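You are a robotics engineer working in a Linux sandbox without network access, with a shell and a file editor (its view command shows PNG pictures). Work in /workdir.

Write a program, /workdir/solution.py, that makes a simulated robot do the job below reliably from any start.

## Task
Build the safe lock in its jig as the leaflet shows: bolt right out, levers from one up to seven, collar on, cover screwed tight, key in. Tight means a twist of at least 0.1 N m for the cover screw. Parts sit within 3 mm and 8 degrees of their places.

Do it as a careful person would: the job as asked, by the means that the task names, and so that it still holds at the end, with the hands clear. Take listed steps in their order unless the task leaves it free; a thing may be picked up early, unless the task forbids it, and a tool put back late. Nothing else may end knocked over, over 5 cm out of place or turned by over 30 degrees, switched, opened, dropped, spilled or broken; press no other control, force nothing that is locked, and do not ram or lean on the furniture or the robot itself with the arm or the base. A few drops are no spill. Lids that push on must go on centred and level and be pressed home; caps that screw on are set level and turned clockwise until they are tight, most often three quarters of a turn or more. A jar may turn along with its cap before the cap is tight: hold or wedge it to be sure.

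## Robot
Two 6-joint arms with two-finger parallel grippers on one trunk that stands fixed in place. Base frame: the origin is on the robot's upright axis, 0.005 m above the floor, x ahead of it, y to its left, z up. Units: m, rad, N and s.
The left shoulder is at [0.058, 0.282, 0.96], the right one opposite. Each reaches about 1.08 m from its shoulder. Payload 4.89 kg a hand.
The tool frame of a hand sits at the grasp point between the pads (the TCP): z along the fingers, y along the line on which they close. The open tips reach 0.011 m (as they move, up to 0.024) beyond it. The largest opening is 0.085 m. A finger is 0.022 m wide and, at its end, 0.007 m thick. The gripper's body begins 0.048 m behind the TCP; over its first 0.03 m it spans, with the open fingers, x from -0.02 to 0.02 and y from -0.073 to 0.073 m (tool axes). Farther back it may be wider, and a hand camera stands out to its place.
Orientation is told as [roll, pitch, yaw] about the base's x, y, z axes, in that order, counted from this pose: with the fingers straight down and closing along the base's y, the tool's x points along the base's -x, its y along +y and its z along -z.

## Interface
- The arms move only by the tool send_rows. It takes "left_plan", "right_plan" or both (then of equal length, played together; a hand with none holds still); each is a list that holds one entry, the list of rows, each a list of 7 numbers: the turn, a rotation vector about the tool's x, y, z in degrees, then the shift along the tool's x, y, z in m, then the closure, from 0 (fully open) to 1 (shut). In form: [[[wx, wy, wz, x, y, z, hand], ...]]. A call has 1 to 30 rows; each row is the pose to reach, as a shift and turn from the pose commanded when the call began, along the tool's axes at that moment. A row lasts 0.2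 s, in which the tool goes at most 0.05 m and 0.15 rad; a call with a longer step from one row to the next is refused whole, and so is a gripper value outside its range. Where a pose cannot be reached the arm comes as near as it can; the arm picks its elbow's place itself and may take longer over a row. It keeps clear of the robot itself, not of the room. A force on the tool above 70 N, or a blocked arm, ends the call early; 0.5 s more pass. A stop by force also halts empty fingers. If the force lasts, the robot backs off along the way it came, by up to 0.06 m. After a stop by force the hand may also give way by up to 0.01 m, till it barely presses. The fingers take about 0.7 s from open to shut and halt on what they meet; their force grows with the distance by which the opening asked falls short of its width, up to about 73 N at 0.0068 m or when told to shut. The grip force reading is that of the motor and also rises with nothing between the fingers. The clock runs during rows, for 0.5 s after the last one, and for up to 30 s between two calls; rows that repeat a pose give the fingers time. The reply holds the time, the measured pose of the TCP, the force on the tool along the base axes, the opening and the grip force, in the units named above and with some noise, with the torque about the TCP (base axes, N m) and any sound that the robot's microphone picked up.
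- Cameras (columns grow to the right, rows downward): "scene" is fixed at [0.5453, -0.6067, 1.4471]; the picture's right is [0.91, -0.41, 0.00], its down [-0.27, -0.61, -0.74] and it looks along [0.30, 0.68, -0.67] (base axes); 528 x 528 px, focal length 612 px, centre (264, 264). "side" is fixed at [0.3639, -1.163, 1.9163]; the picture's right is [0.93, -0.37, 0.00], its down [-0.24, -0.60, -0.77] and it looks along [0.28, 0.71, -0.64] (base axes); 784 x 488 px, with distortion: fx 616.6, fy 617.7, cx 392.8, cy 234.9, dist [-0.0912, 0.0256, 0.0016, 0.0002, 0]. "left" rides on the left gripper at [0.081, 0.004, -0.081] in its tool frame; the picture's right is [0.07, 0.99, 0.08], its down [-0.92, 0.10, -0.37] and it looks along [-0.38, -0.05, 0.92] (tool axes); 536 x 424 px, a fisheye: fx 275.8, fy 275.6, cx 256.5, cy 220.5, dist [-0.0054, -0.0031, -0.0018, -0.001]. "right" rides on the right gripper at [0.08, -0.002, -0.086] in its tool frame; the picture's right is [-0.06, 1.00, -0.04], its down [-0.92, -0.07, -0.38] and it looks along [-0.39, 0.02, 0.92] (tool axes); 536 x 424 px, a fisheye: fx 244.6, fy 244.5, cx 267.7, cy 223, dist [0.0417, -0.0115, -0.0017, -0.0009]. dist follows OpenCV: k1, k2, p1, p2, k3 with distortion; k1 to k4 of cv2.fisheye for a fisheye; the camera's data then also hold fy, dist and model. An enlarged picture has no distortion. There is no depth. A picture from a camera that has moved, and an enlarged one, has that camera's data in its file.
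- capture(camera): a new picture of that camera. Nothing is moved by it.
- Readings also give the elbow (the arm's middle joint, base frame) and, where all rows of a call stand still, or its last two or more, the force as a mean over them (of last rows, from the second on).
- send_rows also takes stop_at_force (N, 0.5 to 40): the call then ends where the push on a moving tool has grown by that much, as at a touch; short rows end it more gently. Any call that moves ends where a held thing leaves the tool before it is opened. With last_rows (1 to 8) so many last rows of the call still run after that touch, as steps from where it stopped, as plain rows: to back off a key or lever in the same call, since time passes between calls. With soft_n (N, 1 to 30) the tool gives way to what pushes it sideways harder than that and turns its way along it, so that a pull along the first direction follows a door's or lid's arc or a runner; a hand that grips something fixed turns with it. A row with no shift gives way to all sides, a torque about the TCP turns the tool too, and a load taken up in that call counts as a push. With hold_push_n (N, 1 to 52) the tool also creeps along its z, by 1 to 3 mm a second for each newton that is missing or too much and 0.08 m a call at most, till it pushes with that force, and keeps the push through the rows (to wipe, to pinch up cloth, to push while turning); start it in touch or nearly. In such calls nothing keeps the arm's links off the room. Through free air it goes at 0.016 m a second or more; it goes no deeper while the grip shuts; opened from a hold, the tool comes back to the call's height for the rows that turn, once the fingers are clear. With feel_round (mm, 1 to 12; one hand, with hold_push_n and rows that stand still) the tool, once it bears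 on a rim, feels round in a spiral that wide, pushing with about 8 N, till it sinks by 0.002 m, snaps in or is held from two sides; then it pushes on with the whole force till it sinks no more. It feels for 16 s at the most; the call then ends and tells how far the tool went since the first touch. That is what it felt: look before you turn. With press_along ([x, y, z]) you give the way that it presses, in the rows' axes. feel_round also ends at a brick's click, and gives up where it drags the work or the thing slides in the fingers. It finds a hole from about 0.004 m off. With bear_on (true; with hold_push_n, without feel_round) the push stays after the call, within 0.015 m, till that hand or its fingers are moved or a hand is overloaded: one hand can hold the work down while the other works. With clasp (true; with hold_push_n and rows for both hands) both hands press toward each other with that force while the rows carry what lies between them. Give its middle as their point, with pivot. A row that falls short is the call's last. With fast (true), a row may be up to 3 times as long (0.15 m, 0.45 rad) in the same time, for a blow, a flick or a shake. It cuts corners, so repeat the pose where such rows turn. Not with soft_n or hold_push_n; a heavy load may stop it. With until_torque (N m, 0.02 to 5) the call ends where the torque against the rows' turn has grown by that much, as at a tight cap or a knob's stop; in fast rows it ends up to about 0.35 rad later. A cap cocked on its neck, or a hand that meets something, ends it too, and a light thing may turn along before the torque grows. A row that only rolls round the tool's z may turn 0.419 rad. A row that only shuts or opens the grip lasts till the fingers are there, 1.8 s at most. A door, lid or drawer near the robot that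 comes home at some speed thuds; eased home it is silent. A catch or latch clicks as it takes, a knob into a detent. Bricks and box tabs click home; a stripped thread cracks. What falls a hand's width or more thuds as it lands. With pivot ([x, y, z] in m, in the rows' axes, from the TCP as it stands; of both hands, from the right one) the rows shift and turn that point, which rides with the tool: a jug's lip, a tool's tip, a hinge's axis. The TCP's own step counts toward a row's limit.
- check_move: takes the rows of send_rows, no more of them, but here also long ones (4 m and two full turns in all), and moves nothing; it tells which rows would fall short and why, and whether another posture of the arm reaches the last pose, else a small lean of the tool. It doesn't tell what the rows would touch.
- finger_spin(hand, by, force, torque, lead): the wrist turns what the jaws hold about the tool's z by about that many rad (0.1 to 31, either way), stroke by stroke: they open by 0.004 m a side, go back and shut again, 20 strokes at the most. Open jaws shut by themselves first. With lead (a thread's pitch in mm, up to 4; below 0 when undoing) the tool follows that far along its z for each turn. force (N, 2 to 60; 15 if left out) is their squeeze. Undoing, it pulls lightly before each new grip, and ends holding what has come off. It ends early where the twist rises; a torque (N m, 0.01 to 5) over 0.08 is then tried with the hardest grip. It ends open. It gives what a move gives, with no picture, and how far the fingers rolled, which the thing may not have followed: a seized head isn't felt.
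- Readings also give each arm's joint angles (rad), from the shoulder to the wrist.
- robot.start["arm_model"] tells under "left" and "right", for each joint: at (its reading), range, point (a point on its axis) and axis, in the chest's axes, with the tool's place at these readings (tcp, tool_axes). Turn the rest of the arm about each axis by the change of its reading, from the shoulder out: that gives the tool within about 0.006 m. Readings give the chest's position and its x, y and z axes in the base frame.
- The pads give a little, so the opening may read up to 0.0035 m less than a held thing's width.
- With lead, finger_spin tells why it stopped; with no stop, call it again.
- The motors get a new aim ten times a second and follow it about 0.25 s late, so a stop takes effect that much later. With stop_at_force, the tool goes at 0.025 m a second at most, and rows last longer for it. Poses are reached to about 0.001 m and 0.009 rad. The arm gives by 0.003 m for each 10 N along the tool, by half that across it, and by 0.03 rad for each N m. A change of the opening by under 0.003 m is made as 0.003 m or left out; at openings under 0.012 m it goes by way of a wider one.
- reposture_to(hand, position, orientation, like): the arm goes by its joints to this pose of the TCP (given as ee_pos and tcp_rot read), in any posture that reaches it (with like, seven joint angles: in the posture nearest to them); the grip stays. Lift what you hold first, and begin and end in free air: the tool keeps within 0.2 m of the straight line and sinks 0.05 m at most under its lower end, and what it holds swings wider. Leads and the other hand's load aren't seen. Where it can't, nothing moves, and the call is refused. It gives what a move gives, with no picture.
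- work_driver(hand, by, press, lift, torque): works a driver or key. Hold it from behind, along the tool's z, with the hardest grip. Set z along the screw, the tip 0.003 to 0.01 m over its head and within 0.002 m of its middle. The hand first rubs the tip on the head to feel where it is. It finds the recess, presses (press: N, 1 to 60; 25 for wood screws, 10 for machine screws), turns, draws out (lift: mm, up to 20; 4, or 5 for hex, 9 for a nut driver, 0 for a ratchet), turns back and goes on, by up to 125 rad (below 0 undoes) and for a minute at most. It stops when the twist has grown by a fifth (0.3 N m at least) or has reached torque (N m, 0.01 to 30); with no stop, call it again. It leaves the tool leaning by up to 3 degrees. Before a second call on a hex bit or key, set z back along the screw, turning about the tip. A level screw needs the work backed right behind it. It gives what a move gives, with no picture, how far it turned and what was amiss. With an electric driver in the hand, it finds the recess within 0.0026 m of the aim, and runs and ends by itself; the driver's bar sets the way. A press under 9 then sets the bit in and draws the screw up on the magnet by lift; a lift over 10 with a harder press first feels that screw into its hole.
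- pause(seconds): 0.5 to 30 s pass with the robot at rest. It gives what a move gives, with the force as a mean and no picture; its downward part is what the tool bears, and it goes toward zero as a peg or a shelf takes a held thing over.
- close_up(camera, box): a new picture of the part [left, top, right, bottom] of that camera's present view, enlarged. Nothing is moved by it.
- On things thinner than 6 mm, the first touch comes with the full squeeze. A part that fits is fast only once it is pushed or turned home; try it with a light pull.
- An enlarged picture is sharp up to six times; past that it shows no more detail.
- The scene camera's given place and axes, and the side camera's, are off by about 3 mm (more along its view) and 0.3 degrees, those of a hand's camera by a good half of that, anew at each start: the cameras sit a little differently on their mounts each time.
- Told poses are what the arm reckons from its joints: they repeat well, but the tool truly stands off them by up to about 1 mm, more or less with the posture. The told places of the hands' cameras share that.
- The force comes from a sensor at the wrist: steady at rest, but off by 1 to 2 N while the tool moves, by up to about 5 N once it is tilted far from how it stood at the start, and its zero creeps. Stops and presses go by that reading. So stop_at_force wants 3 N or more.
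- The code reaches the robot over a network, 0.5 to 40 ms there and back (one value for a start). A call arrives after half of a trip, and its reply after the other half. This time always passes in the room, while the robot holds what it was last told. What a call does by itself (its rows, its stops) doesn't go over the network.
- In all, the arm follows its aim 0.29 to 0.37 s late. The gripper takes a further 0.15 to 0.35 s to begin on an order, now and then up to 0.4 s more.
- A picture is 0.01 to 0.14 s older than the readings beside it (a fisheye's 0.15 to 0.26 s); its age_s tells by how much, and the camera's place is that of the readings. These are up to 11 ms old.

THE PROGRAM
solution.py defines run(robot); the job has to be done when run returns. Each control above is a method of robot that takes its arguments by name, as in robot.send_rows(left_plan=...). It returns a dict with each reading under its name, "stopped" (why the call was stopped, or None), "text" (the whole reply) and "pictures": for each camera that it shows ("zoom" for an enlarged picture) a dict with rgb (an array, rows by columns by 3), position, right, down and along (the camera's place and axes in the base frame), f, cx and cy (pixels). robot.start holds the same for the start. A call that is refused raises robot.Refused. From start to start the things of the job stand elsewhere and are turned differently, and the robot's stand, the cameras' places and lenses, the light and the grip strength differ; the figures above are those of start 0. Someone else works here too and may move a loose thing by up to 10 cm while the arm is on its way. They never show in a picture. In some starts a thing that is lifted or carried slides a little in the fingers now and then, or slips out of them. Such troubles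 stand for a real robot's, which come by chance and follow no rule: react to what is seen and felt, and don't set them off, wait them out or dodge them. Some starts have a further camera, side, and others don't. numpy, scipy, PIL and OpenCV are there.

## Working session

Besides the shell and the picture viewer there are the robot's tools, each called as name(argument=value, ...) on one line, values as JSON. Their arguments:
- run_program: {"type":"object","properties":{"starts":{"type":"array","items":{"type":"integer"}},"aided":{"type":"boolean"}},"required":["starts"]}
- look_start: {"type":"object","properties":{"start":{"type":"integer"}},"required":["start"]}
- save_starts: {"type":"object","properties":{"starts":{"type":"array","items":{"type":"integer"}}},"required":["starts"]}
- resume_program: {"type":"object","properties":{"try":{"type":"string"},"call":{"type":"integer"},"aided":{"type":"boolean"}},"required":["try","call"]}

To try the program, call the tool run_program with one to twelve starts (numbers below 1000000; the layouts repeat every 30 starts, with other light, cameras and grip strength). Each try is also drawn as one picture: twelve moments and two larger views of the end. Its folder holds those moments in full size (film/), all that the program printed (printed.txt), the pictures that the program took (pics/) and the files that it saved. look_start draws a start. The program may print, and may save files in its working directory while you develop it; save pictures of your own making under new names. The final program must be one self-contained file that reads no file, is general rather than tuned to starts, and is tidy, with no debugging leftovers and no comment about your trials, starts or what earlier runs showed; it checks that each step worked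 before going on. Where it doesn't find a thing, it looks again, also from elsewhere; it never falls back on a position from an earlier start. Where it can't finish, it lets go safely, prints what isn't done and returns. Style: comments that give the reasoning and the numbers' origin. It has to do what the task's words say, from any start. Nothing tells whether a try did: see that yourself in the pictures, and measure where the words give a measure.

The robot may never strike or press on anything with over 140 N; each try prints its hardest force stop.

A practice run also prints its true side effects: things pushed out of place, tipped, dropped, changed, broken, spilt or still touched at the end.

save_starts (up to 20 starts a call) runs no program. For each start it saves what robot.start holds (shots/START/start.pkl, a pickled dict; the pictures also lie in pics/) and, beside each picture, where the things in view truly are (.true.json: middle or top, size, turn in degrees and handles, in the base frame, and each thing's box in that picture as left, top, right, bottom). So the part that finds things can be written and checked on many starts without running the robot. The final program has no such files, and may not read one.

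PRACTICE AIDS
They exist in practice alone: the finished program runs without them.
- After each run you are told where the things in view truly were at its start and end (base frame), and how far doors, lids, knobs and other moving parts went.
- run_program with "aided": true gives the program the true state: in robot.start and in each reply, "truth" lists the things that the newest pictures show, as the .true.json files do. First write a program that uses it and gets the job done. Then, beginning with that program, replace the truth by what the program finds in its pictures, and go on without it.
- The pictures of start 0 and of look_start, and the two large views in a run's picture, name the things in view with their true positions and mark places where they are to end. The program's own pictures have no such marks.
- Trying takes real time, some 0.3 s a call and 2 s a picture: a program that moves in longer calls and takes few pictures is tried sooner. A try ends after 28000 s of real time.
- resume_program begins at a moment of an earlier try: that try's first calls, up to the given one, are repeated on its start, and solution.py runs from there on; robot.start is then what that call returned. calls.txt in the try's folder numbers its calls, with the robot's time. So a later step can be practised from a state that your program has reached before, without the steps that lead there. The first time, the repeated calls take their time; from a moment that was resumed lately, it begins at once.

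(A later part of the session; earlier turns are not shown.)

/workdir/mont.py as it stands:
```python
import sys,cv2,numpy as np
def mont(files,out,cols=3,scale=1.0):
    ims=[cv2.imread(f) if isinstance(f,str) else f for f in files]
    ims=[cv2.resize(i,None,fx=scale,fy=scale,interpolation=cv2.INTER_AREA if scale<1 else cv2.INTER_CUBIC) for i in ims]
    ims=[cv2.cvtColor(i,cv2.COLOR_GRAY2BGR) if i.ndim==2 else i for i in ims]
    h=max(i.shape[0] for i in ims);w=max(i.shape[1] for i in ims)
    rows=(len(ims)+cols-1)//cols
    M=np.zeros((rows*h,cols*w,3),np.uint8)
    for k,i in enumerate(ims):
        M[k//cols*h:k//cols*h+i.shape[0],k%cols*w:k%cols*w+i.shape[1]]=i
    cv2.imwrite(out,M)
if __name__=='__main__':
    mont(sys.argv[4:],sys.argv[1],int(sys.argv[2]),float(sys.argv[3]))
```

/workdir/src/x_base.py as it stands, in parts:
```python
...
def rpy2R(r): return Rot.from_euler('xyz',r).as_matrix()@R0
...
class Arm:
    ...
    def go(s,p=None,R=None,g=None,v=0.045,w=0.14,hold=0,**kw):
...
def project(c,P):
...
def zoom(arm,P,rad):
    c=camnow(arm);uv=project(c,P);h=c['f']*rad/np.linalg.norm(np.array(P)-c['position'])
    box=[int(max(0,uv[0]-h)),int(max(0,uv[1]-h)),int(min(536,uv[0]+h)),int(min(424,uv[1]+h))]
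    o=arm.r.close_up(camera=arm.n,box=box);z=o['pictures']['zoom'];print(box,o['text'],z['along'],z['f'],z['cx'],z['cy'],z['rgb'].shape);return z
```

View /workdir/v/m.png

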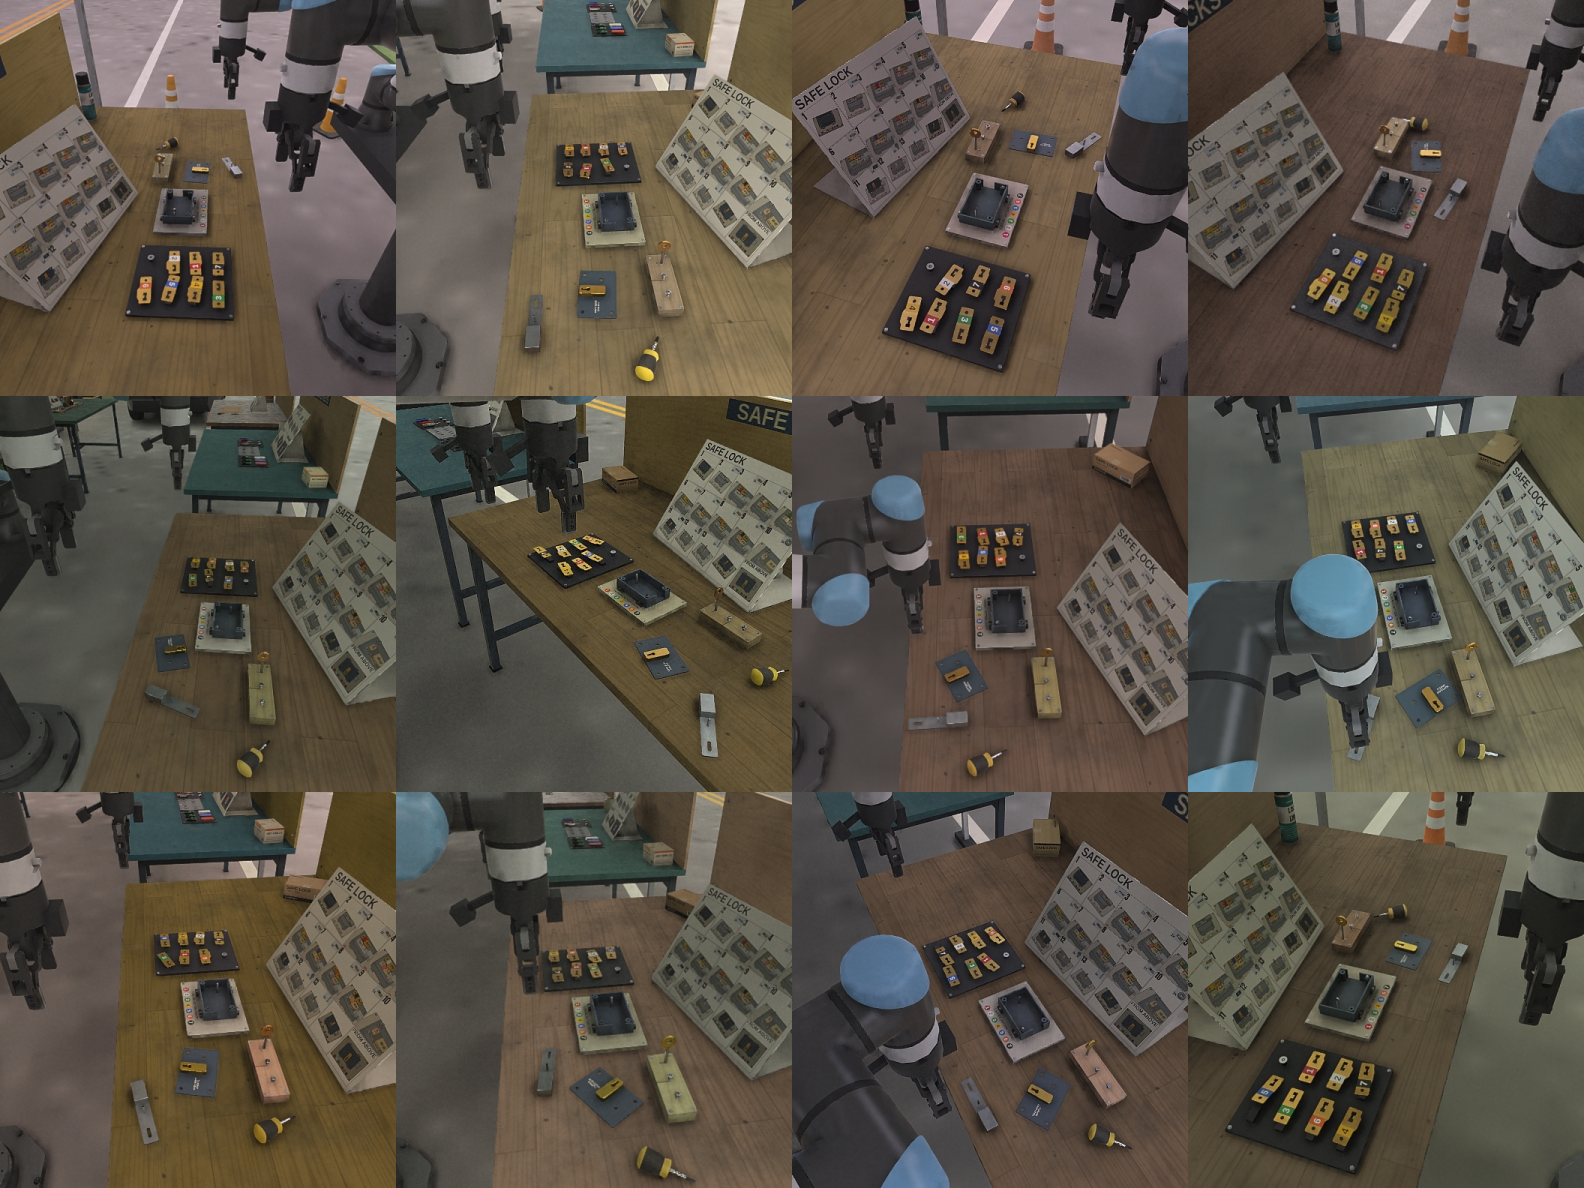

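```bash
cd /workdir; cat > dev.py <<'E'
import json,glob,cv2,numpy as np
from mont import mont
def load(f):
    c=json.load(open(f[:-4]+'.json'))
    for k in('position','right','down','along','dist'):
        if k in c:c[k]=np.array(c[k])
    c['rgb']=cv2.imread(f)[:,:,::-1].copy();c['file']=f;return c
def pics(run,pat='*'):
    return [load(f) for f in sorted(glob.glob(f'/workdir/runs/{run}*/pics/{pat}.png'))]
E
python3 - <<'E'
from dev import *
exec(open('src/x_base.py').read())
import pickle
for s in (0,1,5,7,13,30):
    d=pickle.load(open(f'shots/{s}/start.pkl','rb'));print(s,d['chest position'],d['arm_model']['left']['point'][0],d['left_ee_pos'],d['right_ee_pos'],d['left_tcp_rot'],d['right_tcp_rot'])
    for h in('left','right'):
        c=d['pictures'][h];R=rpy2R(d[h+'_tcp_rot']);print('   ',c['rgb'].shape,c['f'],c.get('model'),(R.T@(c['position']-d[h+'_ee_pos'])).round(3),(R.T@c['along']).round(2))
print(set((d['pictures'][h]['rgb'].shape,d['pictures'][h].get('model'),int(d['pictures'][h]['f']/10)*10) for s in range(20) for d in [pickle.load(open(f'shots/{s}/start.pkl','rb'))] for h in('left','right')))
c=load('runs/002_start0/pics/006_right.png')
def ortho(c,cen,z,half,res):
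    g=np.arange(-half,half,res);X,Y=np.meshgrid(cen[0]-g,cen[1]-g,indexing='ij')
    uv=project(c,np.stack([X,Y,X*0+z],-1)).astype(np.float32)
    return cv2.remap(c['rgb'][:,:,::-1],uv[...,0],uv[...,1],cv2.INTER_CUBIC)
cv2.imwrite('v/m.png',ortho(c,(0.8,0),0.745,0.4,0.001))
E
```

```text
0 [0.0001, 0.0001, 0.9599] [0.06, 0.42, 0.0] [0.5319, 0.2786, 1.0956] [0.5328, -0.1726, 1.0193] [-0.002, 0.0, 0.0] [0.002, 0.004, 0.0]
    (424, 536, 3) 275.8 fisheye [ 0.08   0.004 -0.082] [-0.38 -0.05  0.92]
    (424, 536, 3) 244.6 fisheye [ 0.08  -0.002 -0.086] [-0.39  0.02  0.92]
1 [0.0001, 0.0001, 0.96] [0.06, 0.42, 0.0] [0.5339, 0.1716, 1.025] [0.5532, -0.2239, 1.0786] [0.0, 0.0, 0.002] [0.0, 0.0, -0.002]
    (424, 536, 3) 260.4 fisheye [ 0.078  0.005 -0.085] [-0.36 -0.03  0.93]
    (424, 536, 3) 268.0 fisheye [ 0.073  0.002 -0.08 ] [-0.48  0.07  0.87]
5 [-0.0001, -0.0, 0.9598] [0.06, 0.42, 0.0] [0.7021, 0.2717, 1.0123] [0.5656, -0.2676, 1.0231] [0.0, -0.002, 0.0] [0.0, -0.002, 0.0]
    (424, 536, 3) 257.3 fisheye [ 0.077  0.001 -0.083] [-0.45 -0.04  0.89]
    (424, 536, 3) 272.3 fisheye [ 0.077 -0.001 -0.086] [-0.4   0.04  0.91]
7 [-0.0, -0.0001, 0.96] [0.06, 0.42, 0.0] [0.5803, 0.3344, 1.0894] [0.6559, -0.1809, 0.9896] [0.0, 0.002, 0.002] [0.0, 0.0, 0.0]
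    (424, 536, 3) 245.7 fisheye [ 0.075  0.004 -0.086] [-0.37 -0.03  0.93]
    (424, 536, 3) 252.1 fisheye [ 0.072  0.004 -0.081] [-0.44  0.05  0.9 ]
13 [0.0, 0.0001, 0.9601] [0.06, 0.42, 0.0] [0.588, 0.2637, 1.0496] [0.5921, -0.2428, 1.0128] [0.0, 0.0, 0.0] [0.002, 0.0, 0.0]
    (424, 536, 3) 255.9 fisheye [ 0.075 -0.006 -0.085] [-0.5  -0.06  0.86]
    (424, 536, 3) 261.2 fisheye [ 0.075 -0.001 -0.087] [-0.38 -0.04  0.92]
30 [-0.0002, -0.0002, 0.96] [0.06, 0.42, 0.0] [0.6719, 0.3293, 1.0561] [0.5308, -0.1803, 1.027] [0.0, 0.0, -0.002] [0.0, 0.0, 0.0]
    (424, 536, 3) 255.5 fisheye [ 0.075 -0.001 -0.083] [-0.4  -0.05  0.92]
    (424, 536, 3) 270.9 fisheye [ 0.08   0.004 -0.082] [-0.4  -0.02  0.91]
{((424, 536, 3), 'fisheye', 270), ((424, 536, 3), 'fisheye', 260), ((424, 536, 3), 'fisheye', 250), ((424, 536, 3), 'fisheye', 240), ((424, 536, 3), 'fisheye', 230)}
```

View /workdir/v/m.png

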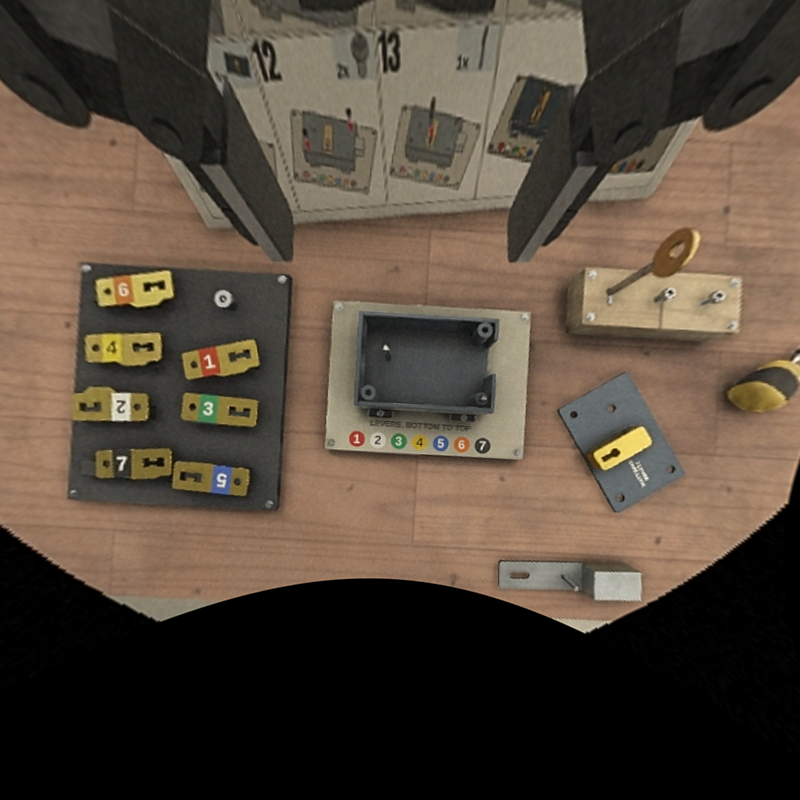

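```bash
cd /workdir; sed -i "s/;print(box,o\['text'\].*;return z/;return z/" src/x_base.py; cat > src/x1.py <<'E'
def run(robot):
    L=Arm(robot,'left');Rr=Arm(robot,'right');D=[]
    def views(a,name,c,rad,yaws,h,off=0.03,pitch=0,more=()):
        for y in yaws:
            p=np.array(c)+[off*np.cos(y),off*np.sin(y),h]
            a.go(p,rpy2R([0,pitch,y]),hold=3)
            print(name,((a.mp-p)*1000).round(1),(Rot.from_matrix(a.mR@a.R.T).as_rotvec()*1000).round(0))
            for n,cc,rr in [(name,c,rad)]+list(more):
                D.append((n,a.n,zoom(a,cc,rr),a.mp,a.mR,a.w))
    views(Rr,'case',[0.828,-0.024,0.76],0.095,[0,1.4,-1.5,-2.7],0.10,0.025)
    views(Rr,'case',[0.828,-0.024,0.76],0.085,[-1.5,0,1.5],0.07,-0.02,-0.3)
    views(Rr,'key',[0.902,-0.196,0.79],0.055,[1.4,0,-1.4],0.07,0.0,-0.2,[('screw',[0.896,-0.24,0.765],0.025)])
    views(Rr,'screw',[0.894,-0.285,0.765],0.02,[-1.4,0],0.1,0.02,0)
    views(Rr,'cover',[0.761,-0.227,0.743],0.08,[0,1.5,-1.5],0.11,0.04)
    views(Rr,'bolt',[0.623,-0.166,0.745],0.075,[-1.5,0,1.5],0.07,0.04)
    views(Rr,'bolt',[0.623,-0.166,0.745],0.075,[0],0.05,-0.03,-0.3)
    for g in (0,0.3,0.5,0.6,0.7,0.8,0.9,1.0):
        Rr.go([0.68,-0.06,0.80],rpy2R([0,0,0]),g=g,hold=6);print(g,Rr.w,Rr.o['right_grip_force'])
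        D.append(('fing','right',zoom(Rr,Rr.mp,max(0.03,Rr.w/2+0.02)),Rr.mp,Rr.mR,Rr.w))
    for g in (1.0,0.7,0.5):
        Rr.go([0.68,-0.06,0.768],rpy2R([0,0,0]),g=g,hold=6)
        o=Rr.go([0.68,-0.06,0.745],v=0.0008,stop_at_force=4);print(Rr.w,Rr.mp,Rr.F,o['clock'])
        o=Rr.go(hold=4);print(Rr.mp,Rr.F)
        if g==1:print(o['text'])
        for k in range(4):
            o=Rr.go(Rr.p+[0,0,-0.0005],hold=4);print(Rr.mp,Rr.F)
        Rr.go(Rr.p+[0,0,0.01],hold=4);print('free',Rr.p,Rr.mp,Rr.F);Rr.p=Rr.mp.copy()
    Rr.go([0.6,-0.3,0.9])
    lv=[(t['name'].split()[0],t['centre']) for t in robot.start['truth'] if 'marked' in t['name']]
    for n,c in lv:
        views(L,n,c,0.042,[1.5,-1.5] if n in('red','blue') else [0],0.06,0.04)
    views(L,'collar',[0.897,0.17,0.755],0.02,[1.5,0,-1.5],0.06,0.02)
    views(L,'case',[0.828,-0.024,0.76],0.095,[-1.4,0,1.5],0.09,0.015)
    pickle.dump(D,open('D.pkl','wb'))
E
cat src/x_base.py src/x1.py > solution.py
```

```text
(no output)
```

run_program(starts=[0], aided=true)

```text
start 0: the program ran to its end; ended at 186 s after 112 calls; force stops 0; side effects: none; picture: runs/005_start0/film.png
truly, at the start (base frame, m): red marked lever middle [0.839, 0.174, 0.755], turned -79.0 degrees; white marked lever middle [0.797, 0.279, 0.755], turned 90.0 degrees; green marked lever middle [0.792, 0.175, 0.755], turned -96.0 degrees; yellow marked lever middle [0.849, 0.266, 0.755], turned -88.0 degrees; blue marked lever middle [0.727, 0.183, 0.755], turned 84.0 degrees; orange marked lever middle [0.905, 0.256, 0.755], turned -82.0 degrees; black marked lever middle [0.74, 0.256, 0.755], turned -88.0 degrees; lever collar middle [0.897, 0.17, 0.755], turned -93.0 degrees; lock bolt middle [0.623,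 -0.166, 0.747], turned -91.0 degrees; lock cover middle [0.761, -0.227, 0.743], turned -150.0 degrees; safe key middle [0.902, -0.196, 0.786], turned -93.0 degrees; cover screw middle [0.896, -0.24, 0.764], turned -93.0 degrees; cover screw middle [0.894, -0.285, 0.764], turned -93.0 degrees; stubby screwdriver middle [0.83, -0.376, 0.752], turned -51.0 degrees
truly, at the end (base frame, m): red marked lever middle [0.839, 0.174, 0.755], turned -79.0 degrees; white marked lever middle [0.797, 0.279, 0.755], turned 90.0 degrees; green marked lever middle [0.792, 0.175, 0.755], turned -96.0 degrees; yellow marked lever middle [0.849, 0.266, 0.755], turned -88.0 degrees; blue marked lever middle [0.727, 0.183, 0.755], turned 84.0 degrees; orange marked lever middle [0.905, 0.256, 0.755], turned -82.0 degrees; black marked lever middle [0.74, 0.256, 0.755], turned -88.0 degrees; lever collar middle [0.897, 0.17, 0.755], turned -93.0 degrees; lock bolt middle [0.623, -0.166, 0.747], turned -91.0 degrees; lock cover middle [0.761, -0.227, 0.743], turned -150.0 degrees; safe key middle [0.902, -0.196, 0.786], turned -93.0 degrees; cover screw middle [0.896, -0.24, 0.764], turned -93.0 degrees; cover screw middle [0.894, -0.285, 0.764], turned -93.0 degrees; leaflet middle [1.099, -0.021, 0.878], turned -85.0 degrees; stubby screwdriver middle [0.83, -0.376, 0.752], turned -51.0 degrees
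rque: [0.03, -0.04, 0.0]
left_gripper_width: 0.0851
left_grip_force: 0.0
left_joint angles: [0.016, -0.035, 0.0, 1.726, 1.691, 1.569, 0.016]
left_elbow: [0.0453, 0.413, 1.385]
right_ee_pos: [0.6799, -0.0599, 0.7589]
right_tcp_rot: [0.002, 0.0, 0.0]
right_contact_force: [0.3, -0.5, 0.2]
right_mean force: [0.16, -0.45, 0.36]
right_torque: [0.09, 0.03, 0.01]
right_gripper_width: 0.0
right_grip_force: 58.5
right_joint angles: [0.337, 0.803, 0.0, 1.473, 2.278, 1.569, 0.337]
right_elbow: [0.3459, -0.3122, 1.2551]
right joints allow a turn about the tool's z of: [2.618, -3.316]
chest position: [0.0001, 0.0001, 0.9599]
chest axes: [[1.0, 0.0, 0.0], [0.0, 1.0, 0.0], [0.0, 0.0, 1.0]]
[ 0.6799 -0.0599  0.7589] [ 0.3 -0.6  0.3]
[ 0.6799 -0.0599  0.7588] [-0.1 -0.5  2.8]
[ 0.6799 -0.0599  0.7588] [-0.1 -0.8  2.8]
[ 0.6799 -0.0599  0.7588] [-0.6 -0.8  4.9]
free [ 0.6799 -0.0599  0.7668] [ 0.6799 -0.0602  0.7663] [ 0.1  0.1 -0.3]
STOP stopped in row 16 (right hand): the force on the tool changed by as much as was asked; the commanded pose now lies on the row's line, as far along as the tool got
0.0259 [ 0.6803 -0.0603  0.7587] [ 0.  -0.1  0.6] 106.1
[ 0.6803 -0.0602  0.7587] [ 0.2 -0.1  0.3]
[ 0.6803 -0.0602  0.7587] [-0.2  0.1  0. ]
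[ 0.6803 -0.0602  0.7587] [-0.2  0.3  2.6]
[ 0.6803 -0.0602  0.7587] [-0.2 -0.1  2.7]
[ 0.6803 -0.0602  0.7586] [-0.6  0.   4.7]
free [ 0.6803 -0.0603  0.7667] [ 0.6803 -0.0598  0.7668] [-0.1 -0.1 -0.4]
STOP stopped in row 16 (right hand): the force on the tool changed by as much as was asked; the commanded pose now lies on the row's line, as far along as the tool got
0.0427 [ 0.6802 -0.06    0.7572] [ 0.  -0.1  0.3] 122.3
[ 0.6802 -0.06    0.7572] [-0.2  0.   0.2]
[ 0.6802 -0.06    0.7572] [0.  0.  0.2]
[ 0.6802 -0.0601  0.7571] [-0.1 -0.3  2.5]
[ 0.6802 -0.0601  0.7571] [-0.1 -0.5  2.7]
[ 0.6802 -0.0601  0.7571] [-0.6 -0.5  5. ]
free [ 0.6802 -0.06    0.7652] [ 0.6803 -0.06    0.7652] [-0.1 -0.1 -0.4]
red [-0.4 -0.2 -0.3] [-2. -2.  1.]
red [-0.4 -0.2 -0.3] [-0.  4.  4.]
white [-0.4 -0.4  0.1] [-2. -2. -0.]
green [-0.4 -0.3 -0.4] [-2. -2. -2.]
yellow [-0.5  0.2  0.1] [-2. -2. -0.]
blue [-0.5  0.4 -0.1] [-0. -1. -1.]
blue [-0.5 -0.1 -0.1] [-2.  2.  1.]
orange [-0.   0.  -0.2] [ 2.  0. -0.]
black [-0.5  0.   0.1] [ 2. -2.  0.]
collar [-0.4 -0.3 -0.4] [0. 2. 1.]
collar [-0.6 -0.1  0. ] [ 0. -0.  2.]
collar [-0.6 -0.4 -0.3] [-1.  2.  3.]
case [-0.8 -0.3 -0.3] [ 2. -3. -3.]
case [-0.6 -0.4  0.1] [ 5.  2. -4.]
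case [-0.7 -0.3 -0.2] [-0. -2.  3.]
```

```bash
cd /workdir; ls runs runs/*/*.pkl; ls; head -50 $(ls -d runs/* | tail -1)/printed.txt | cut -c1-150 | head -34
```

```text
runs/005_start0/D.pkl

runs:
002_start0
003_start0
005_start0
dev.py
mont.py
pics
runs
shots
solution.py
src
start0
truth.py
v
case [0.5 0.6 0.2] [0. 0. 0.]
case [-0.1 -0.1 -0.2] [ 1. -0.  3.]
case [ 0.4  0.3 -0.1] [-2.  2.  2.]
case [-0.2 -0.   0.1] [ 4. -4.  4.]
case [-0.3 -0.1 -0.2] [ 1. -2.  3.]
case [0.1 0.  0.1] [-2. -2.  1.]
case [0.1 0.4 0.6] [-2.  0. -1.]
key [ 0.1 -0.1  0.5] [-1. -2. -0.]
key [ 0.4 -0.1  0.7] [2. 1. 3.]
key [0.4 0.  0.6] [ 1. -3.  1.]
screw [0.4 0.3 0.7] [ 0. -2.  1.]
screw [0.5 0.3 0.6] [-2. -0.  2.]
cover [ 0.5 -0.1  0.5] [-2. -0.  2.]
cover [ 0.1 -0.1  0.5] [-2. -2.  1.]
cover [-0.1  0.1  0.1] [-0.  4.  1.]
bolt [0.1 0.2 0.3] [-2. -0.  1.]
bolt [0.1 0.4 0.1] [-2.  0. -3.]
bolt [-0.1 -0.1  0.3] [ 3. -2.  3.]
bolt [0.8 0.5 0.1] [-0.  1.  2.]
0 0.0851 0.1
0.3 0.0592 0.1
0.5 0.0423 0.1
0.6 0.0343 0.1
0.7 0.0252 0.0
0.8 0.0171 0.0
0.9 0.0084 0.0
1.0 0.0 58.5
STOP stopped in row 16 (right hand): the force on the tool changed by as much as was asked; the commanded pose now lies on the row's line, as far alon
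0.0 [ 0.6799 -0.0599  0.7588] [ 0.3 -0.3  0.9] 90.0
[ 0.6799 -0.0599  0.7589] [ 0.3 -0.5  0.2]
clock: 91.7
left_ee_pos: [0.5319, 0.2784, 1.0957]
left_tcp_rot: [-0.002, 0.0, 0.0]
left_contact_force: [-0.3, -0.2, 0.3]
```

```bash
cd /workdir; cp runs/005_start0/D.pkl D0.pkl; python3 - <<'E'
from dev import *
import pickle
D=pickle.load(open('D0.pkl','rb'))
print([(i,d[0]) for i,d in enumerate(D)])
mont([D[i][2]['rgb'][:,:,::-1] for i in (0,1,2,4,7,8,11,22,26)],'v/m.png',3)
E
```

```text
[(0, 'case'), (1, 'case'), (2, 'case'), (3, 'case'), (4, 'case'), (5, 'case'), (6, 'case'), (7, 'key'), (8, 'screw'), (9, 'key'), (10, 'screw'), (11, 'key'), (12, 'screw'), (13, 'screw'), (14, 'screw'), (15, 'cover'), (16, 'cover'), (17, 'cover'), (18, 'bolt'), (19, 'bolt'), (20, 'bolt'), (21, 'bolt'), (22, 'fing'), (23, 'fing'), (24, 'fing'), (25, 'fing'), (26, 'fing'), (27, 'fing'), (28, 'fing'), (29, 'fing'), (30, 'red'), (31, 'red'), (32, 'white'), (33, 'green'), (34, 'yellow'), (35, 'blue'), (36, 'blue'), (37, 'orange'), (38, 'black'), (39, 'collar'), (40, 'collar'), (41, 'collar'), (42, 'case'), (43, 'case'), (44, 'case')]
```

View /workdir/v/m.png

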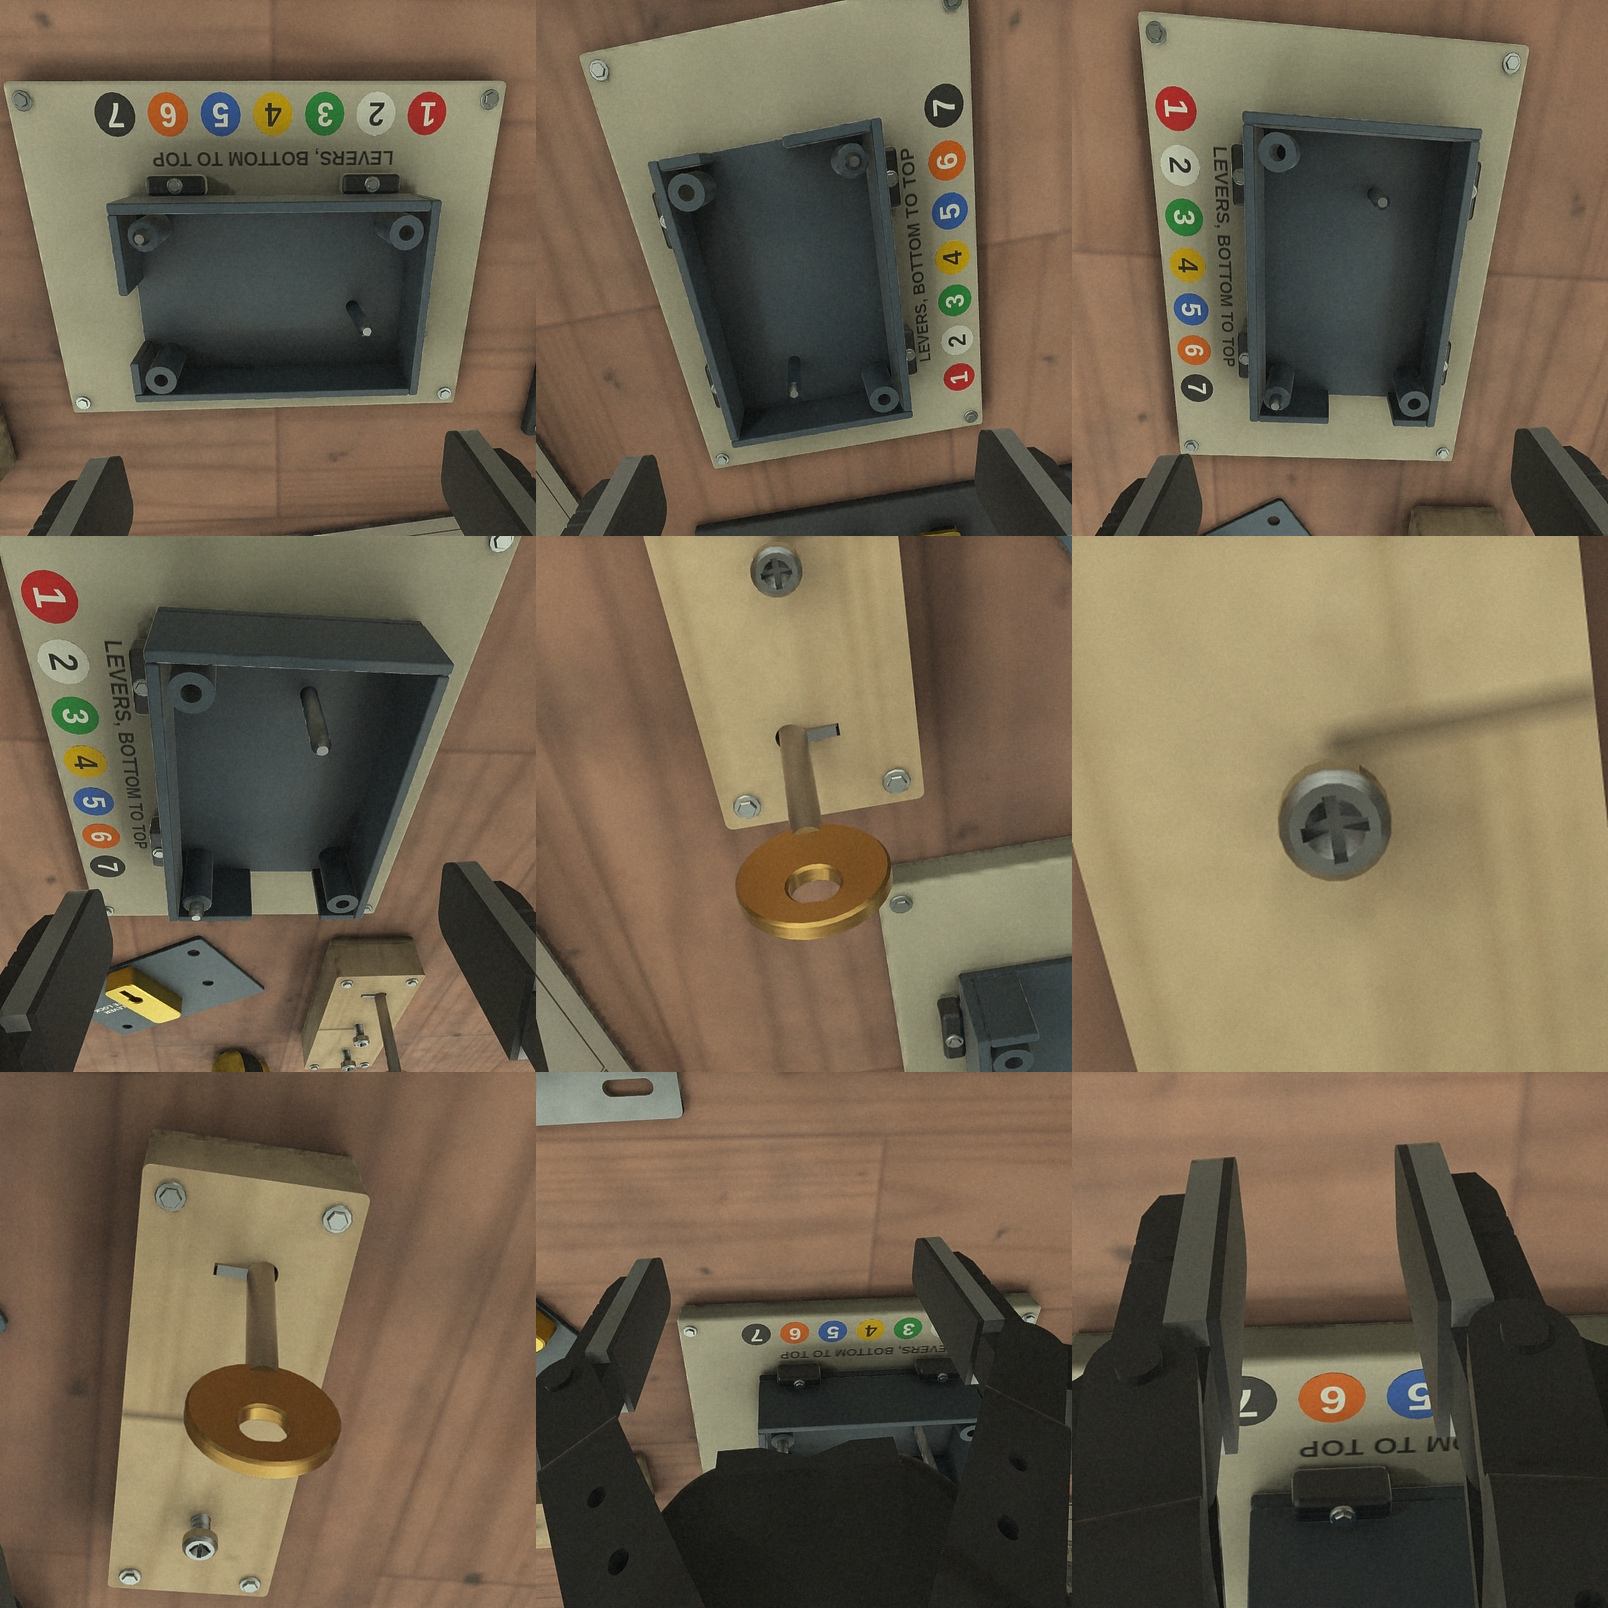

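```bash
cd /workdir; cat > src/a_geom.py <<'E'
import itertools

import cv2
import numpy as np
from scipy.optimize import linear_sum_assignment
from scipy.spatial.transform import Rotation

MM = 0.001
DEG = np.pi / 180
inv = np.linalg.inv
norm = np.linalg.norm


class Trouble(Exception):
    """A step cannot be finished."""


# ---------------------------------------------------------------- poses (4 x 4 matrices)

def shift(x=0.0, y=0.0, z=0.0):
    pose = np.eye(4)
    pose[:3, 3] = x, y, z
    return pose


def turn(x=0.0, y=0.0, z=0.0):
    """The turn by a rotation vector."""
    pose = np.eye(4)
    pose[:3, :3] = cv2.Rodrigues(np.array([x, y, z], float))[0]
    return pose


def nudge(six):
    """The pose made of a shift (first three numbers) and a rotation vector."""
    return shift(*six[:3]) @ turn(*six[3:6])


def apply(pose, points):
    return np.asarray(points, float) @ pose[:3, :3].T + pose[:3, 3]


def place_of(pose):
    return pose[:3, 3]


def rotvec_of(pose):
    return Rotation.from_matrix(pose[:3, :3]).as_rotvec()


def yaw_of(pose):
    return np.arctan2(pose[1, 0], pose[0, 0])


def tilt_of(pose):
    return np.arccos(np.clip(pose[2, 2], -1, 1))


def raised(pose, height):
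    return shift(z=height) @ pose


def apart(a, b):
    """Distance and angle between two poses."""
    return norm(place_of(a) - place_of(b)), norm(rotvec_of(inv(a) @ b))


def wrap(angle):
    return (angle + np.pi) % (2 * np.pi) - np.pi


E
cat > src/b_model.py <<'E'
# ---------------------------------------------------------------- shapes

def circle(x, y, diameter):
    angles = np.linspace(0, 2 * np.pi, 32, endpoint=False)
    return np.c_[x + diameter / 2 * np.cos(angles), y + diameter / 2 * np.sin(angles)]


def oblong(x0, x1, y0, y1, radius=0.0):
    """A rectangle, anticlockwise, with corners rounded by radius."""
    if not radius:
        return np.array([(x1, y1), (x0, y1), (x0, y0), (x1, y0)], float)
    centres = oblong(x0 + radius, x1 - radius, y0 + radius, y1 - radius)
    return np.array([centre + radius * np.array([np.cos(a), np.sin(a)])
                     for k, centre in enumerate(centres)
                     for a in (k + np.linspace(0, 1, 5)) * np.pi / 2])


class Shape:
    """A thing as convex prisms, and points on the edges that a camera can see of it.

    It is described in mm, and kept in m and multiplied by this start's scale.
    """

    def __init__(self, scale=1.0, spacing=1.5):
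        self.unit = scale * MM
        self.spacing = spacing
        self.solids = []
        self.points = np.zeros((0, 3))
        self.tangents = np.zeros((0, 3))
        # The two faces beside each point of a round wall: it is an edge only where it is the
        # outline, i.e. where one face is seen and the other not. Zero for a sharp edge.
        self.faces = np.zeros((0, 2, 3))

    def line(self, corners, faces=None, frame=np.eye(3)):
        corners = np.asarray(corners, float) @ frame.T
        steps = np.diff(corners, axis=0)
        lengths = norm(steps, axis=1)
        ends = np.cumsum(lengths)
        count = max(2, int(round(ends[-1] / self.spacing)))
        along = (np.arange(count) + 0.5) * ends[-1] / count
        piece = np.searchsorted(ends, along)
        tangents = steps[piece] / lengths[piece, None]
        points = corners[piece + 1] - tangents * (ends[piece] - along)[:, None]
        faces = np.zeros((2, 3)) if faces is None else faces @ frame.T
        self.points = np.r_[self.points, points * self.unit]
        self.tangents = np.r_[self.tangents, tangents]
        self.faces = np.r_[self.faces, np.tile(faces, (count, 1, 1))]
        return self

    def loop(self, outline, z, frame=np.eye(3)):
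        closed = np.r_[outline, outline[:1]]
        return self.line(np.c_[closed, np.full(len(closed), z)], frame=frame)

    def prism(self, outline, z0, z1, edges="top side foot", frame=np.eye(3)):
        outline = np.asarray(outline, float)
        steps = np.roll(outline, -1, axis=0) - outline
        normals = np.c_[steps[:, 1], -steps[:, 0], np.zeros(len(steps))]
        normals /= norm(normals, axis=1)[:, None]
        offsets = np.r_[np.sum(normals[:, :2] * outline, axis=1), z1, -z0]
        self.solids.append((np.r_[normals, [(0, 0, 1), (0, 0, -1)]] @ frame.T, offsets * self.unit))
        if "top" in edges:
            self.loop(outline, z1, frame)
        if "foot" in edges:
            self.loop(outline, z0, frame)
        if "side" in edges:
            for k, (x, y) in enumerate(outline):
                faces = normals[[k - 1, k]]
                self.line([(x, y, z0), (x, y, z1)], faces if faces[0] @ faces[1] > 0.8 else None, frame)
        return self

    def hides(self, points, eye, margin):
        """Which points have the shape, grown by margin, between them and the eye."""
        hidden = np.zeros(len(points), bool)
        for normals, offsets in self.solids:
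            rate = (eye - points) @ normals.T
            rate[np.abs(rate) < 1e-12] = 1e-12
            crossing = (offsets + margin - points @ normals.T) / rate
            enters = np.where(rate < 0, crossing, 0).max(axis=1, initial=0)
            leaves = np.where(rate > 0, crossing, 1).min(axis=1, initial=1)
            hidden |= enters < leaves
        return hidden

    def distance(self, points):
        """About how far each point is outside the shape (below 0: inside)."""
        return np.min([(points @ normals.T - offsets).max(axis=1) for normals, offsets in self.solids], axis=0)

    def edges_from(self, eye):
        """The edge points, and their tangents, that the shape shows to an eye."""
        facing = np.einsum("nij,nj->ni", self.faces, eye - self.points)
        chosen = np.flatnonzero(facing[:, 0] * facing[:, 1] <= 0)
        chosen = chosen[~self.hides(self.points[chosen], eye, -0.05 * MM)]
        return self.points[chosen], self.tangents[chosen]


E
cat > src/d_view.py <<'E'
# ---------------------------------------------------------------- pictures

class View:
    """A picture with its camera. `hiders` are the (shape, pose) pairs that block its sight."""

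    def __init__(self, picture, mount_error=np.eye(4), hiders=()):
        self.lens = picture
        self.told = shift(*picture["position"])
        axes = np.column_stack([picture["right"], picture["down"], picture["along"]])
        self.told[:3, :3] = Rotation.from_matrix(axes).as_matrix()
        self.pose = self.told @ mount_error
        self.hiders = list(hiders)
        self.image = cv2.GaussianBlur(np.asarray(picture["rgb"], np.float32), (0, 0), 0.7)
        self.size = np.array(self.image.shape[1::-1])
        # Most of a picture is plain, so the median step between pixels measures its grain.
        self.grain = max(0.7, float(np.median(norm(self.image[::3, 2:] - self.image[::3, :-2], axis=2))) / 2)

    def through_lens(self, points):
        """Pixels of points given in the camera's frame (the lens models of OpenCV)."""
        lens = self.lens
        x, y, z = points[..., 0], points[..., 1], points[..., 2]
        if lens.get("model") == "fisheye":
            r = np.hypot(x, y) + 1e-12
            angle = np.minimum(np.arctan2(r, z), 1.5)
            gain = angle * np.polyval([*lens["dist"][::-1], 1], angle ** 2) / r
            u, v = x * gain, y * gain
        else:
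            u, v = x / np.maximum(z, 1e-4), y / np.maximum(z, 1e-4)
            if lens.get("model") == "radial":
                k1, k2, p1, p2, k3 = lens["dist"]
                r2 = np.minimum(u * u + v * v, 1.5)
                gain = np.polyval([k3, k2, k1, 1], r2)
                u, v = (u * gain + 2 * p1 * u * v + p2 * (r2 + 2 * u * u),
                        v * gain + 2 * p2 * u * v + p1 * (r2 + 2 * v * v))
        return np.stack([lens["f"] * u + lens["cx"], lens.get("fy", lens["f"]) * v + lens["cy"]], axis=-1)

    def pixels(self, points):
        return self.through_lens(apply(inv(self.pose), points))

    def frames(self, pixels, border=3):
        inside = np.all((pixels >= border) & (pixels <= self.size - 1 - border), axis=-1)
        if self.lens.get("model") == "fisheye":  # its picture is a disc as wide as the frame
            inside &= norm(pixels - (self.lens["cx"], self.lens["cy"]), axis=-1) < 0.98 * self.lens["f"]
        return inside

    def shows(self, points, hiders=()):
        """Which points are in the picture and not behind something known."""
        seen = self.frames(self.pixels(points))
        for shape, pose in [*self.hiders, *hiders]:
            back = inv(pose)
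            seen[seen] = ~shape.hides(apply(back, points[seen]), apply(back, place_of(self.pose)), 0.0)
        return seen

    def colours(self, pixels):
        pixels = np.asarray(pixels, np.float32)
        table = pixels.reshape(len(pixels), -1, 2)
        return cv2.remap(self.image, table, None, cv2.INTER_CUBIC,
                         borderMode=cv2.BORDER_REPLICATE).reshape(*pixels.shape[:-1], 3)

    def edges_of(self, shape, pose, hiders=()):
        """A shape's edges in this picture: its points, their pixels and the edges' normals there."""
        points, tangents = shape.edges_from(apply(inv(pose), place_of(self.pose)))
        seen = self.shows(apply(pose, points), hiders)
        points, tangents = points[seen], tangents[seen]
        pixels = self.pixels(apply(pose, points))
        along = self.pixels(apply(pose, points + 1e-4 * tangents)) - pixels
        along /= norm(along, axis=1)[:, None] + 1e-12
        return points, pixels, along[:, ::-1] * (1, -1)

    def steps_across(self, pixels, normals, reach):
        """The four strongest colour steps along each normal: their offsets (px) and weights (0 to 1)."""
        offsets = np.arange(-reach - 1.5, reach + 2, 0.5)
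        sideways = normals[:, ::-1] * (1, -1)
        lines = pixels[:, None] + offsets[:, None] * normals[:, None]
        profile = np.mean([self.colours(lines + k * sideways[:, None]) for k in (-2, -1, 0, 1, 2)], axis=0)
        slope = norm(profile[:, 3:] - profile[:, :-3], axis=2) / 1.5 / self.grain
        before, here, after = slope[:, :-2], slope[:, 1:-1], slope[:, 2:]
        peak = (here > before) & (here >= after) & (here > 1.8)
        summit = 0.25 * (after - before) / np.maximum(2 * here - before - after, 1e-6)
        where = offsets[1:-4] + 0.75 + np.where(peak, summit, 0)
        weight = np.where(peak, here ** 2 / (here ** 2 + 3.0 ** 2), 0)
        # Sharpening leaves a faint echo on both sides of a strong edge.
        weight *= here > 0.3 * cv2.dilate(here, np.ones((1, 13), np.uint8))
        best = np.argsort(-weight, axis=1)[:, :4]
        return np.take_along_axis(where, best, 1), np.take_along_axis(weight, best, 1)


def adjust(shape, views, poses_of, spread, reach, hiders=()):
    """Least-squares fit of a shape's edges to those in the pictures.

    poses_of(x, view) gives the shape's and the camera's pose for the unknowns x, which are
    expected within `spread` of 0. Edges are looked for within `reach` (m), then ever nearer.
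    Returns x and the share of the edge points that have an edge in the picture.
    """
    spread = np.asarray(spread, float)
    x = np.zeros(len(spread))
    support = 0.0
    for stage in (1.0, 0.5, 0.25, 0.0):
        slopes, offsets, weights, widths = [], [], [], []
        for view in views:
            pose, view.pose = poses_of(x, view)
            points, pixels, normals = view.edges_of(shape, pose, hiders)
            if len(points) < 8:
                continue
            per_metre = view.lens["f"] / norm(apply(pose, points.mean(axis=0)) - place_of(view.pose))
            width = max(0.6, 0.12 * MM * per_metre, 0.4 * stage * reach * per_metre)
            offset, weight = view.steps_across(pixels, normals, np.ceil(2.5 * width))
            columns = []
            for step in np.diag(spread * 1e-3):
                moved, camera = poses_of(x + step, view)
                change = view.through_lens(apply(inv(camera) @ moved, points)) - pixels
                columns.append(np.sum(change * normals, axis=1) * 1e3)
            slopes.append(np.transpose(columns))
            offsets.append(offset)
            weights.append(weight)
            widths.append(np.full(len(points), width))
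        if not slopes:
            return x, 0.0
        slopes, offsets, weights, widths = map(np.concatenate, (slopes, offsets, weights, widths))
        rows = np.arange(len(slopes))
        step = np.zeros(len(x))
        for narrowing in (1.4, 1.4, 1.2, 1.0, 1.0, 0.8, 0.8) if stage else (1.0,) * 4:
            misses = offsets - (slopes @ step)[:, None]
            belief = weights * np.exp(-0.5 * (misses / (narrowing * widths[:, None])) ** 2)
            choice = belief.argmax(axis=1)
            # Neighbouring points err alike, so that four of them count as one.
            trust = belief[rows, choice] / widths ** 2 / 4
            step = np.linalg.solve(slopes.T @ (slopes * trust[:, None]) + np.eye(len(x)),
                                   slopes.T @ (trust * offsets[rows, choice]) - x / spread)
        x = x + step * spread
        near = np.abs(offsets - (slopes @ step)[:, None]) < 1.7 * widths[:, None]
        support = float(np.mean(np.minimum(1, 1.5 * (weights * near).max(axis=1))))
    return x, support


E
cat > meas.py <<'E'
import pickle
from dev import *
for f in('a_geom','b_model','d_view'):exec(open(f'src/{f}.py').read())
np.set_printoptions(suppress=True,precision=3,linewidth=160)
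def ortho(v,T,x0,x1,y0,y1,z,res=0.15,s=1.0,grid=5):
    X,Y=np.meshgrid(np.arange(x0,x1,res),np.arange(y1,y0,-res))
    im=v.colours(v.pixels(apply(T,np.stack([X,Y,X*0+z],-1)*MM*s)))
    im=(255*(np.clip(im,0,255)/255)**0.7).astype(np.uint8)[:,:,::-1].copy()
    if grid:
      for x in range(int(np.ceil(x0/grid))*grid,int(x1),grid):
        for y in range(int(np.ceil(y0/grid))*grid,int(y1),grid):
            u,w=int(round((x-x0)/res)),int(round((y1-y)/res));cv2.circle(im,(u,w),1 if x%10==0 and y%10==0 else 0,(255,0,255),-1)
            if x%10==0:cv2.putText(im,str(x),(u-8,10),0,0.35,(0,255,255))
            if y%10==0:cv2.putText(im,str(y),(0,w+3),0,0.35,(0,255,255))
    return im
def overlay(v,items,k=1,hiders=()):
    im=cv2.resize((255*(v.lens['rgb'][:,:,::-1]/255)**0.7).astype(np.uint8),None,fx=k,fy=k,interpolation=cv2.INTER_CUBIC)
    for sh,T in items:
        p,px,n=v.edges_of(sh,T,hiders)
        for q in (px+0.5)*k-0.5: cv2.circle(im,tuple(int(round(a)) for a in q),0 if k==1 else 1,(255,0,255),-1)
    return im
def curve(views,T,fn,p0,reach=2.0,hiders=(),s=1.0):
    """free-parameter fit of a curve fn(p)->(N,3) mm"""
    p=np.array(p0,float)
    for r in(reach,reach/2,reach/4,0.3,0.3):
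        J=[];O=[];W=[];S=[]
        for v in views:
            P=fn(p);a=apply(T,P*MM*s);ok=v.shows(a,hiders)
            px=v.pixels(a);t=np.gradient(px,axis=0);t/=norm(t,axis=1)[:,None]+1e-9;n=t[:,::-1]*(1,-1)
            if ok.sum()<3:continue
            k=v.lens['f']/norm(a.mean(0)-place_of(v.pose))*MM;w=max(0.7,0.4*r*k)
            o,ww=v.steps_across(px[ok],n[ok],np.ceil(2.5*w))
            J.append(np.array([((v.pixels(apply(T,fn(p+d)*MM*s))-px)*n).sum(1)[ok]/1e-3 for d in np.eye(len(p))*1e-3]).T);O.append(o);W.append(ww);S.append(np.full(ok.sum(),w))
        J,O,W,S=map(np.concatenate,(J,O,W,S));d=np.zeros(len(p));i=np.arange(len(J))
        for _ in range(8):
            b=W*np.exp(-.5*((O-(J@d)[:,None])/S[:,None])**2);c=b.argmax(1);t=b[i,c]
            d=np.linalg.solve(J.T@(J*t[:,None])+np.eye(len(p))*.1,J.T@(t*O[i,c]))
        p+=d
    return p,round(t.mean(),2)
def circ(p): return np.c_[circle(p[0],p[1],p[3]),np.full(32,p[2])]
def poly(c,z,n=12,trim=.1):
    c=np.asarray(c,float);t=np.linspace(trim,1-trim,n)[:,None]
    q=np.concatenate([c[i]*(1-t)+c[(i+1)%len(c)]*t for i in range(len(c))]);return np.c_[q,np.full(len(q),z)]
def rect(p): return poly(oblong(*p[:4]),p[4],30)
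D=pickle.load(open('D0.pkl','rb'))
E
python3 - <<'E'
from meas import *
from scipy.optimize import least_squares
# rough points picked in views 0,1,2: dot1,dot7, boss holes, post top, dowel top
pts={'d1':[(426,113),(959-536,377),(1176-1072,108)],'d7':[(114,114),(943-536,105),(1197-1072,387)],'b1':[(406,232),(884-536,398),(1279-1072,152)],'b2':[(161,380),(686-536,191),(1414-1072,403)],'post':[(367,331),(795-536,393),(1383-1072,202)],'dow':[(138,239),(853-536,161),(1275-1072,404)]}
V=[View(D[i][2]) for i in range(3)]
def res(x):
    C=shift(*x[:3]*MM);r=[x[:3]*.3]
    for k,(n,q) in enumerate(pts.items()):
        for v,u in zip(V,q): r.append(v.through_lens(apply(inv(v.told@C),x[3+3*k:6+3*k]))-u)
    return np.concatenate(r)
o=least_squares(res,np.r_[0,0,0,np.tile([.83,-.02,.76],6)]);print(o.x[:3],np.abs(o.fun).max())
P=o.x[3:].reshape(-1,3);print(P*1000);d=P[1]-P[0];a=np.arctan2(d[1],d[0]);c=(P[2]+P[3])/2;print(a/DEG,c*1000)
T=shift(*c)@turn(z=a);print(apply(inv(T),P)*1000/1.033)
v=View(D[0][2],shift(*o.x[:3]*MM))
zd=apply(inv(T),P)[0,2]*1000/1.033
mont([ortho(v,T,-100,110,-95,65,zd,.25,1.033),ortho(v,T,-70,70,-50,50,0,.16,1.033)],'v/m.png',2)
E
```

```text
[ 1.057 -0.945 -0.143] 1.8077647937918186
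[[761.439  47.613 738.912]
 [754.093 -82.636 737.542]
 [805.235  31.639 768.833]
 [862.325 -75.208 768.772]
 [843.296  14.955 776.022]
 [799.535 -71.658 774.523]]
-93.22768041371047 [833.78  -21.784 768.802]
[[-63.131 -73.702 -28.935]
 [ 63.158 -73.702 -30.261]
 [-50.079 -30.501   0.029]
 [ 50.079  30.501  -0.029]
 [-36.028   7.195   6.989]
 [ 50.07  -30.38    5.538]]
```

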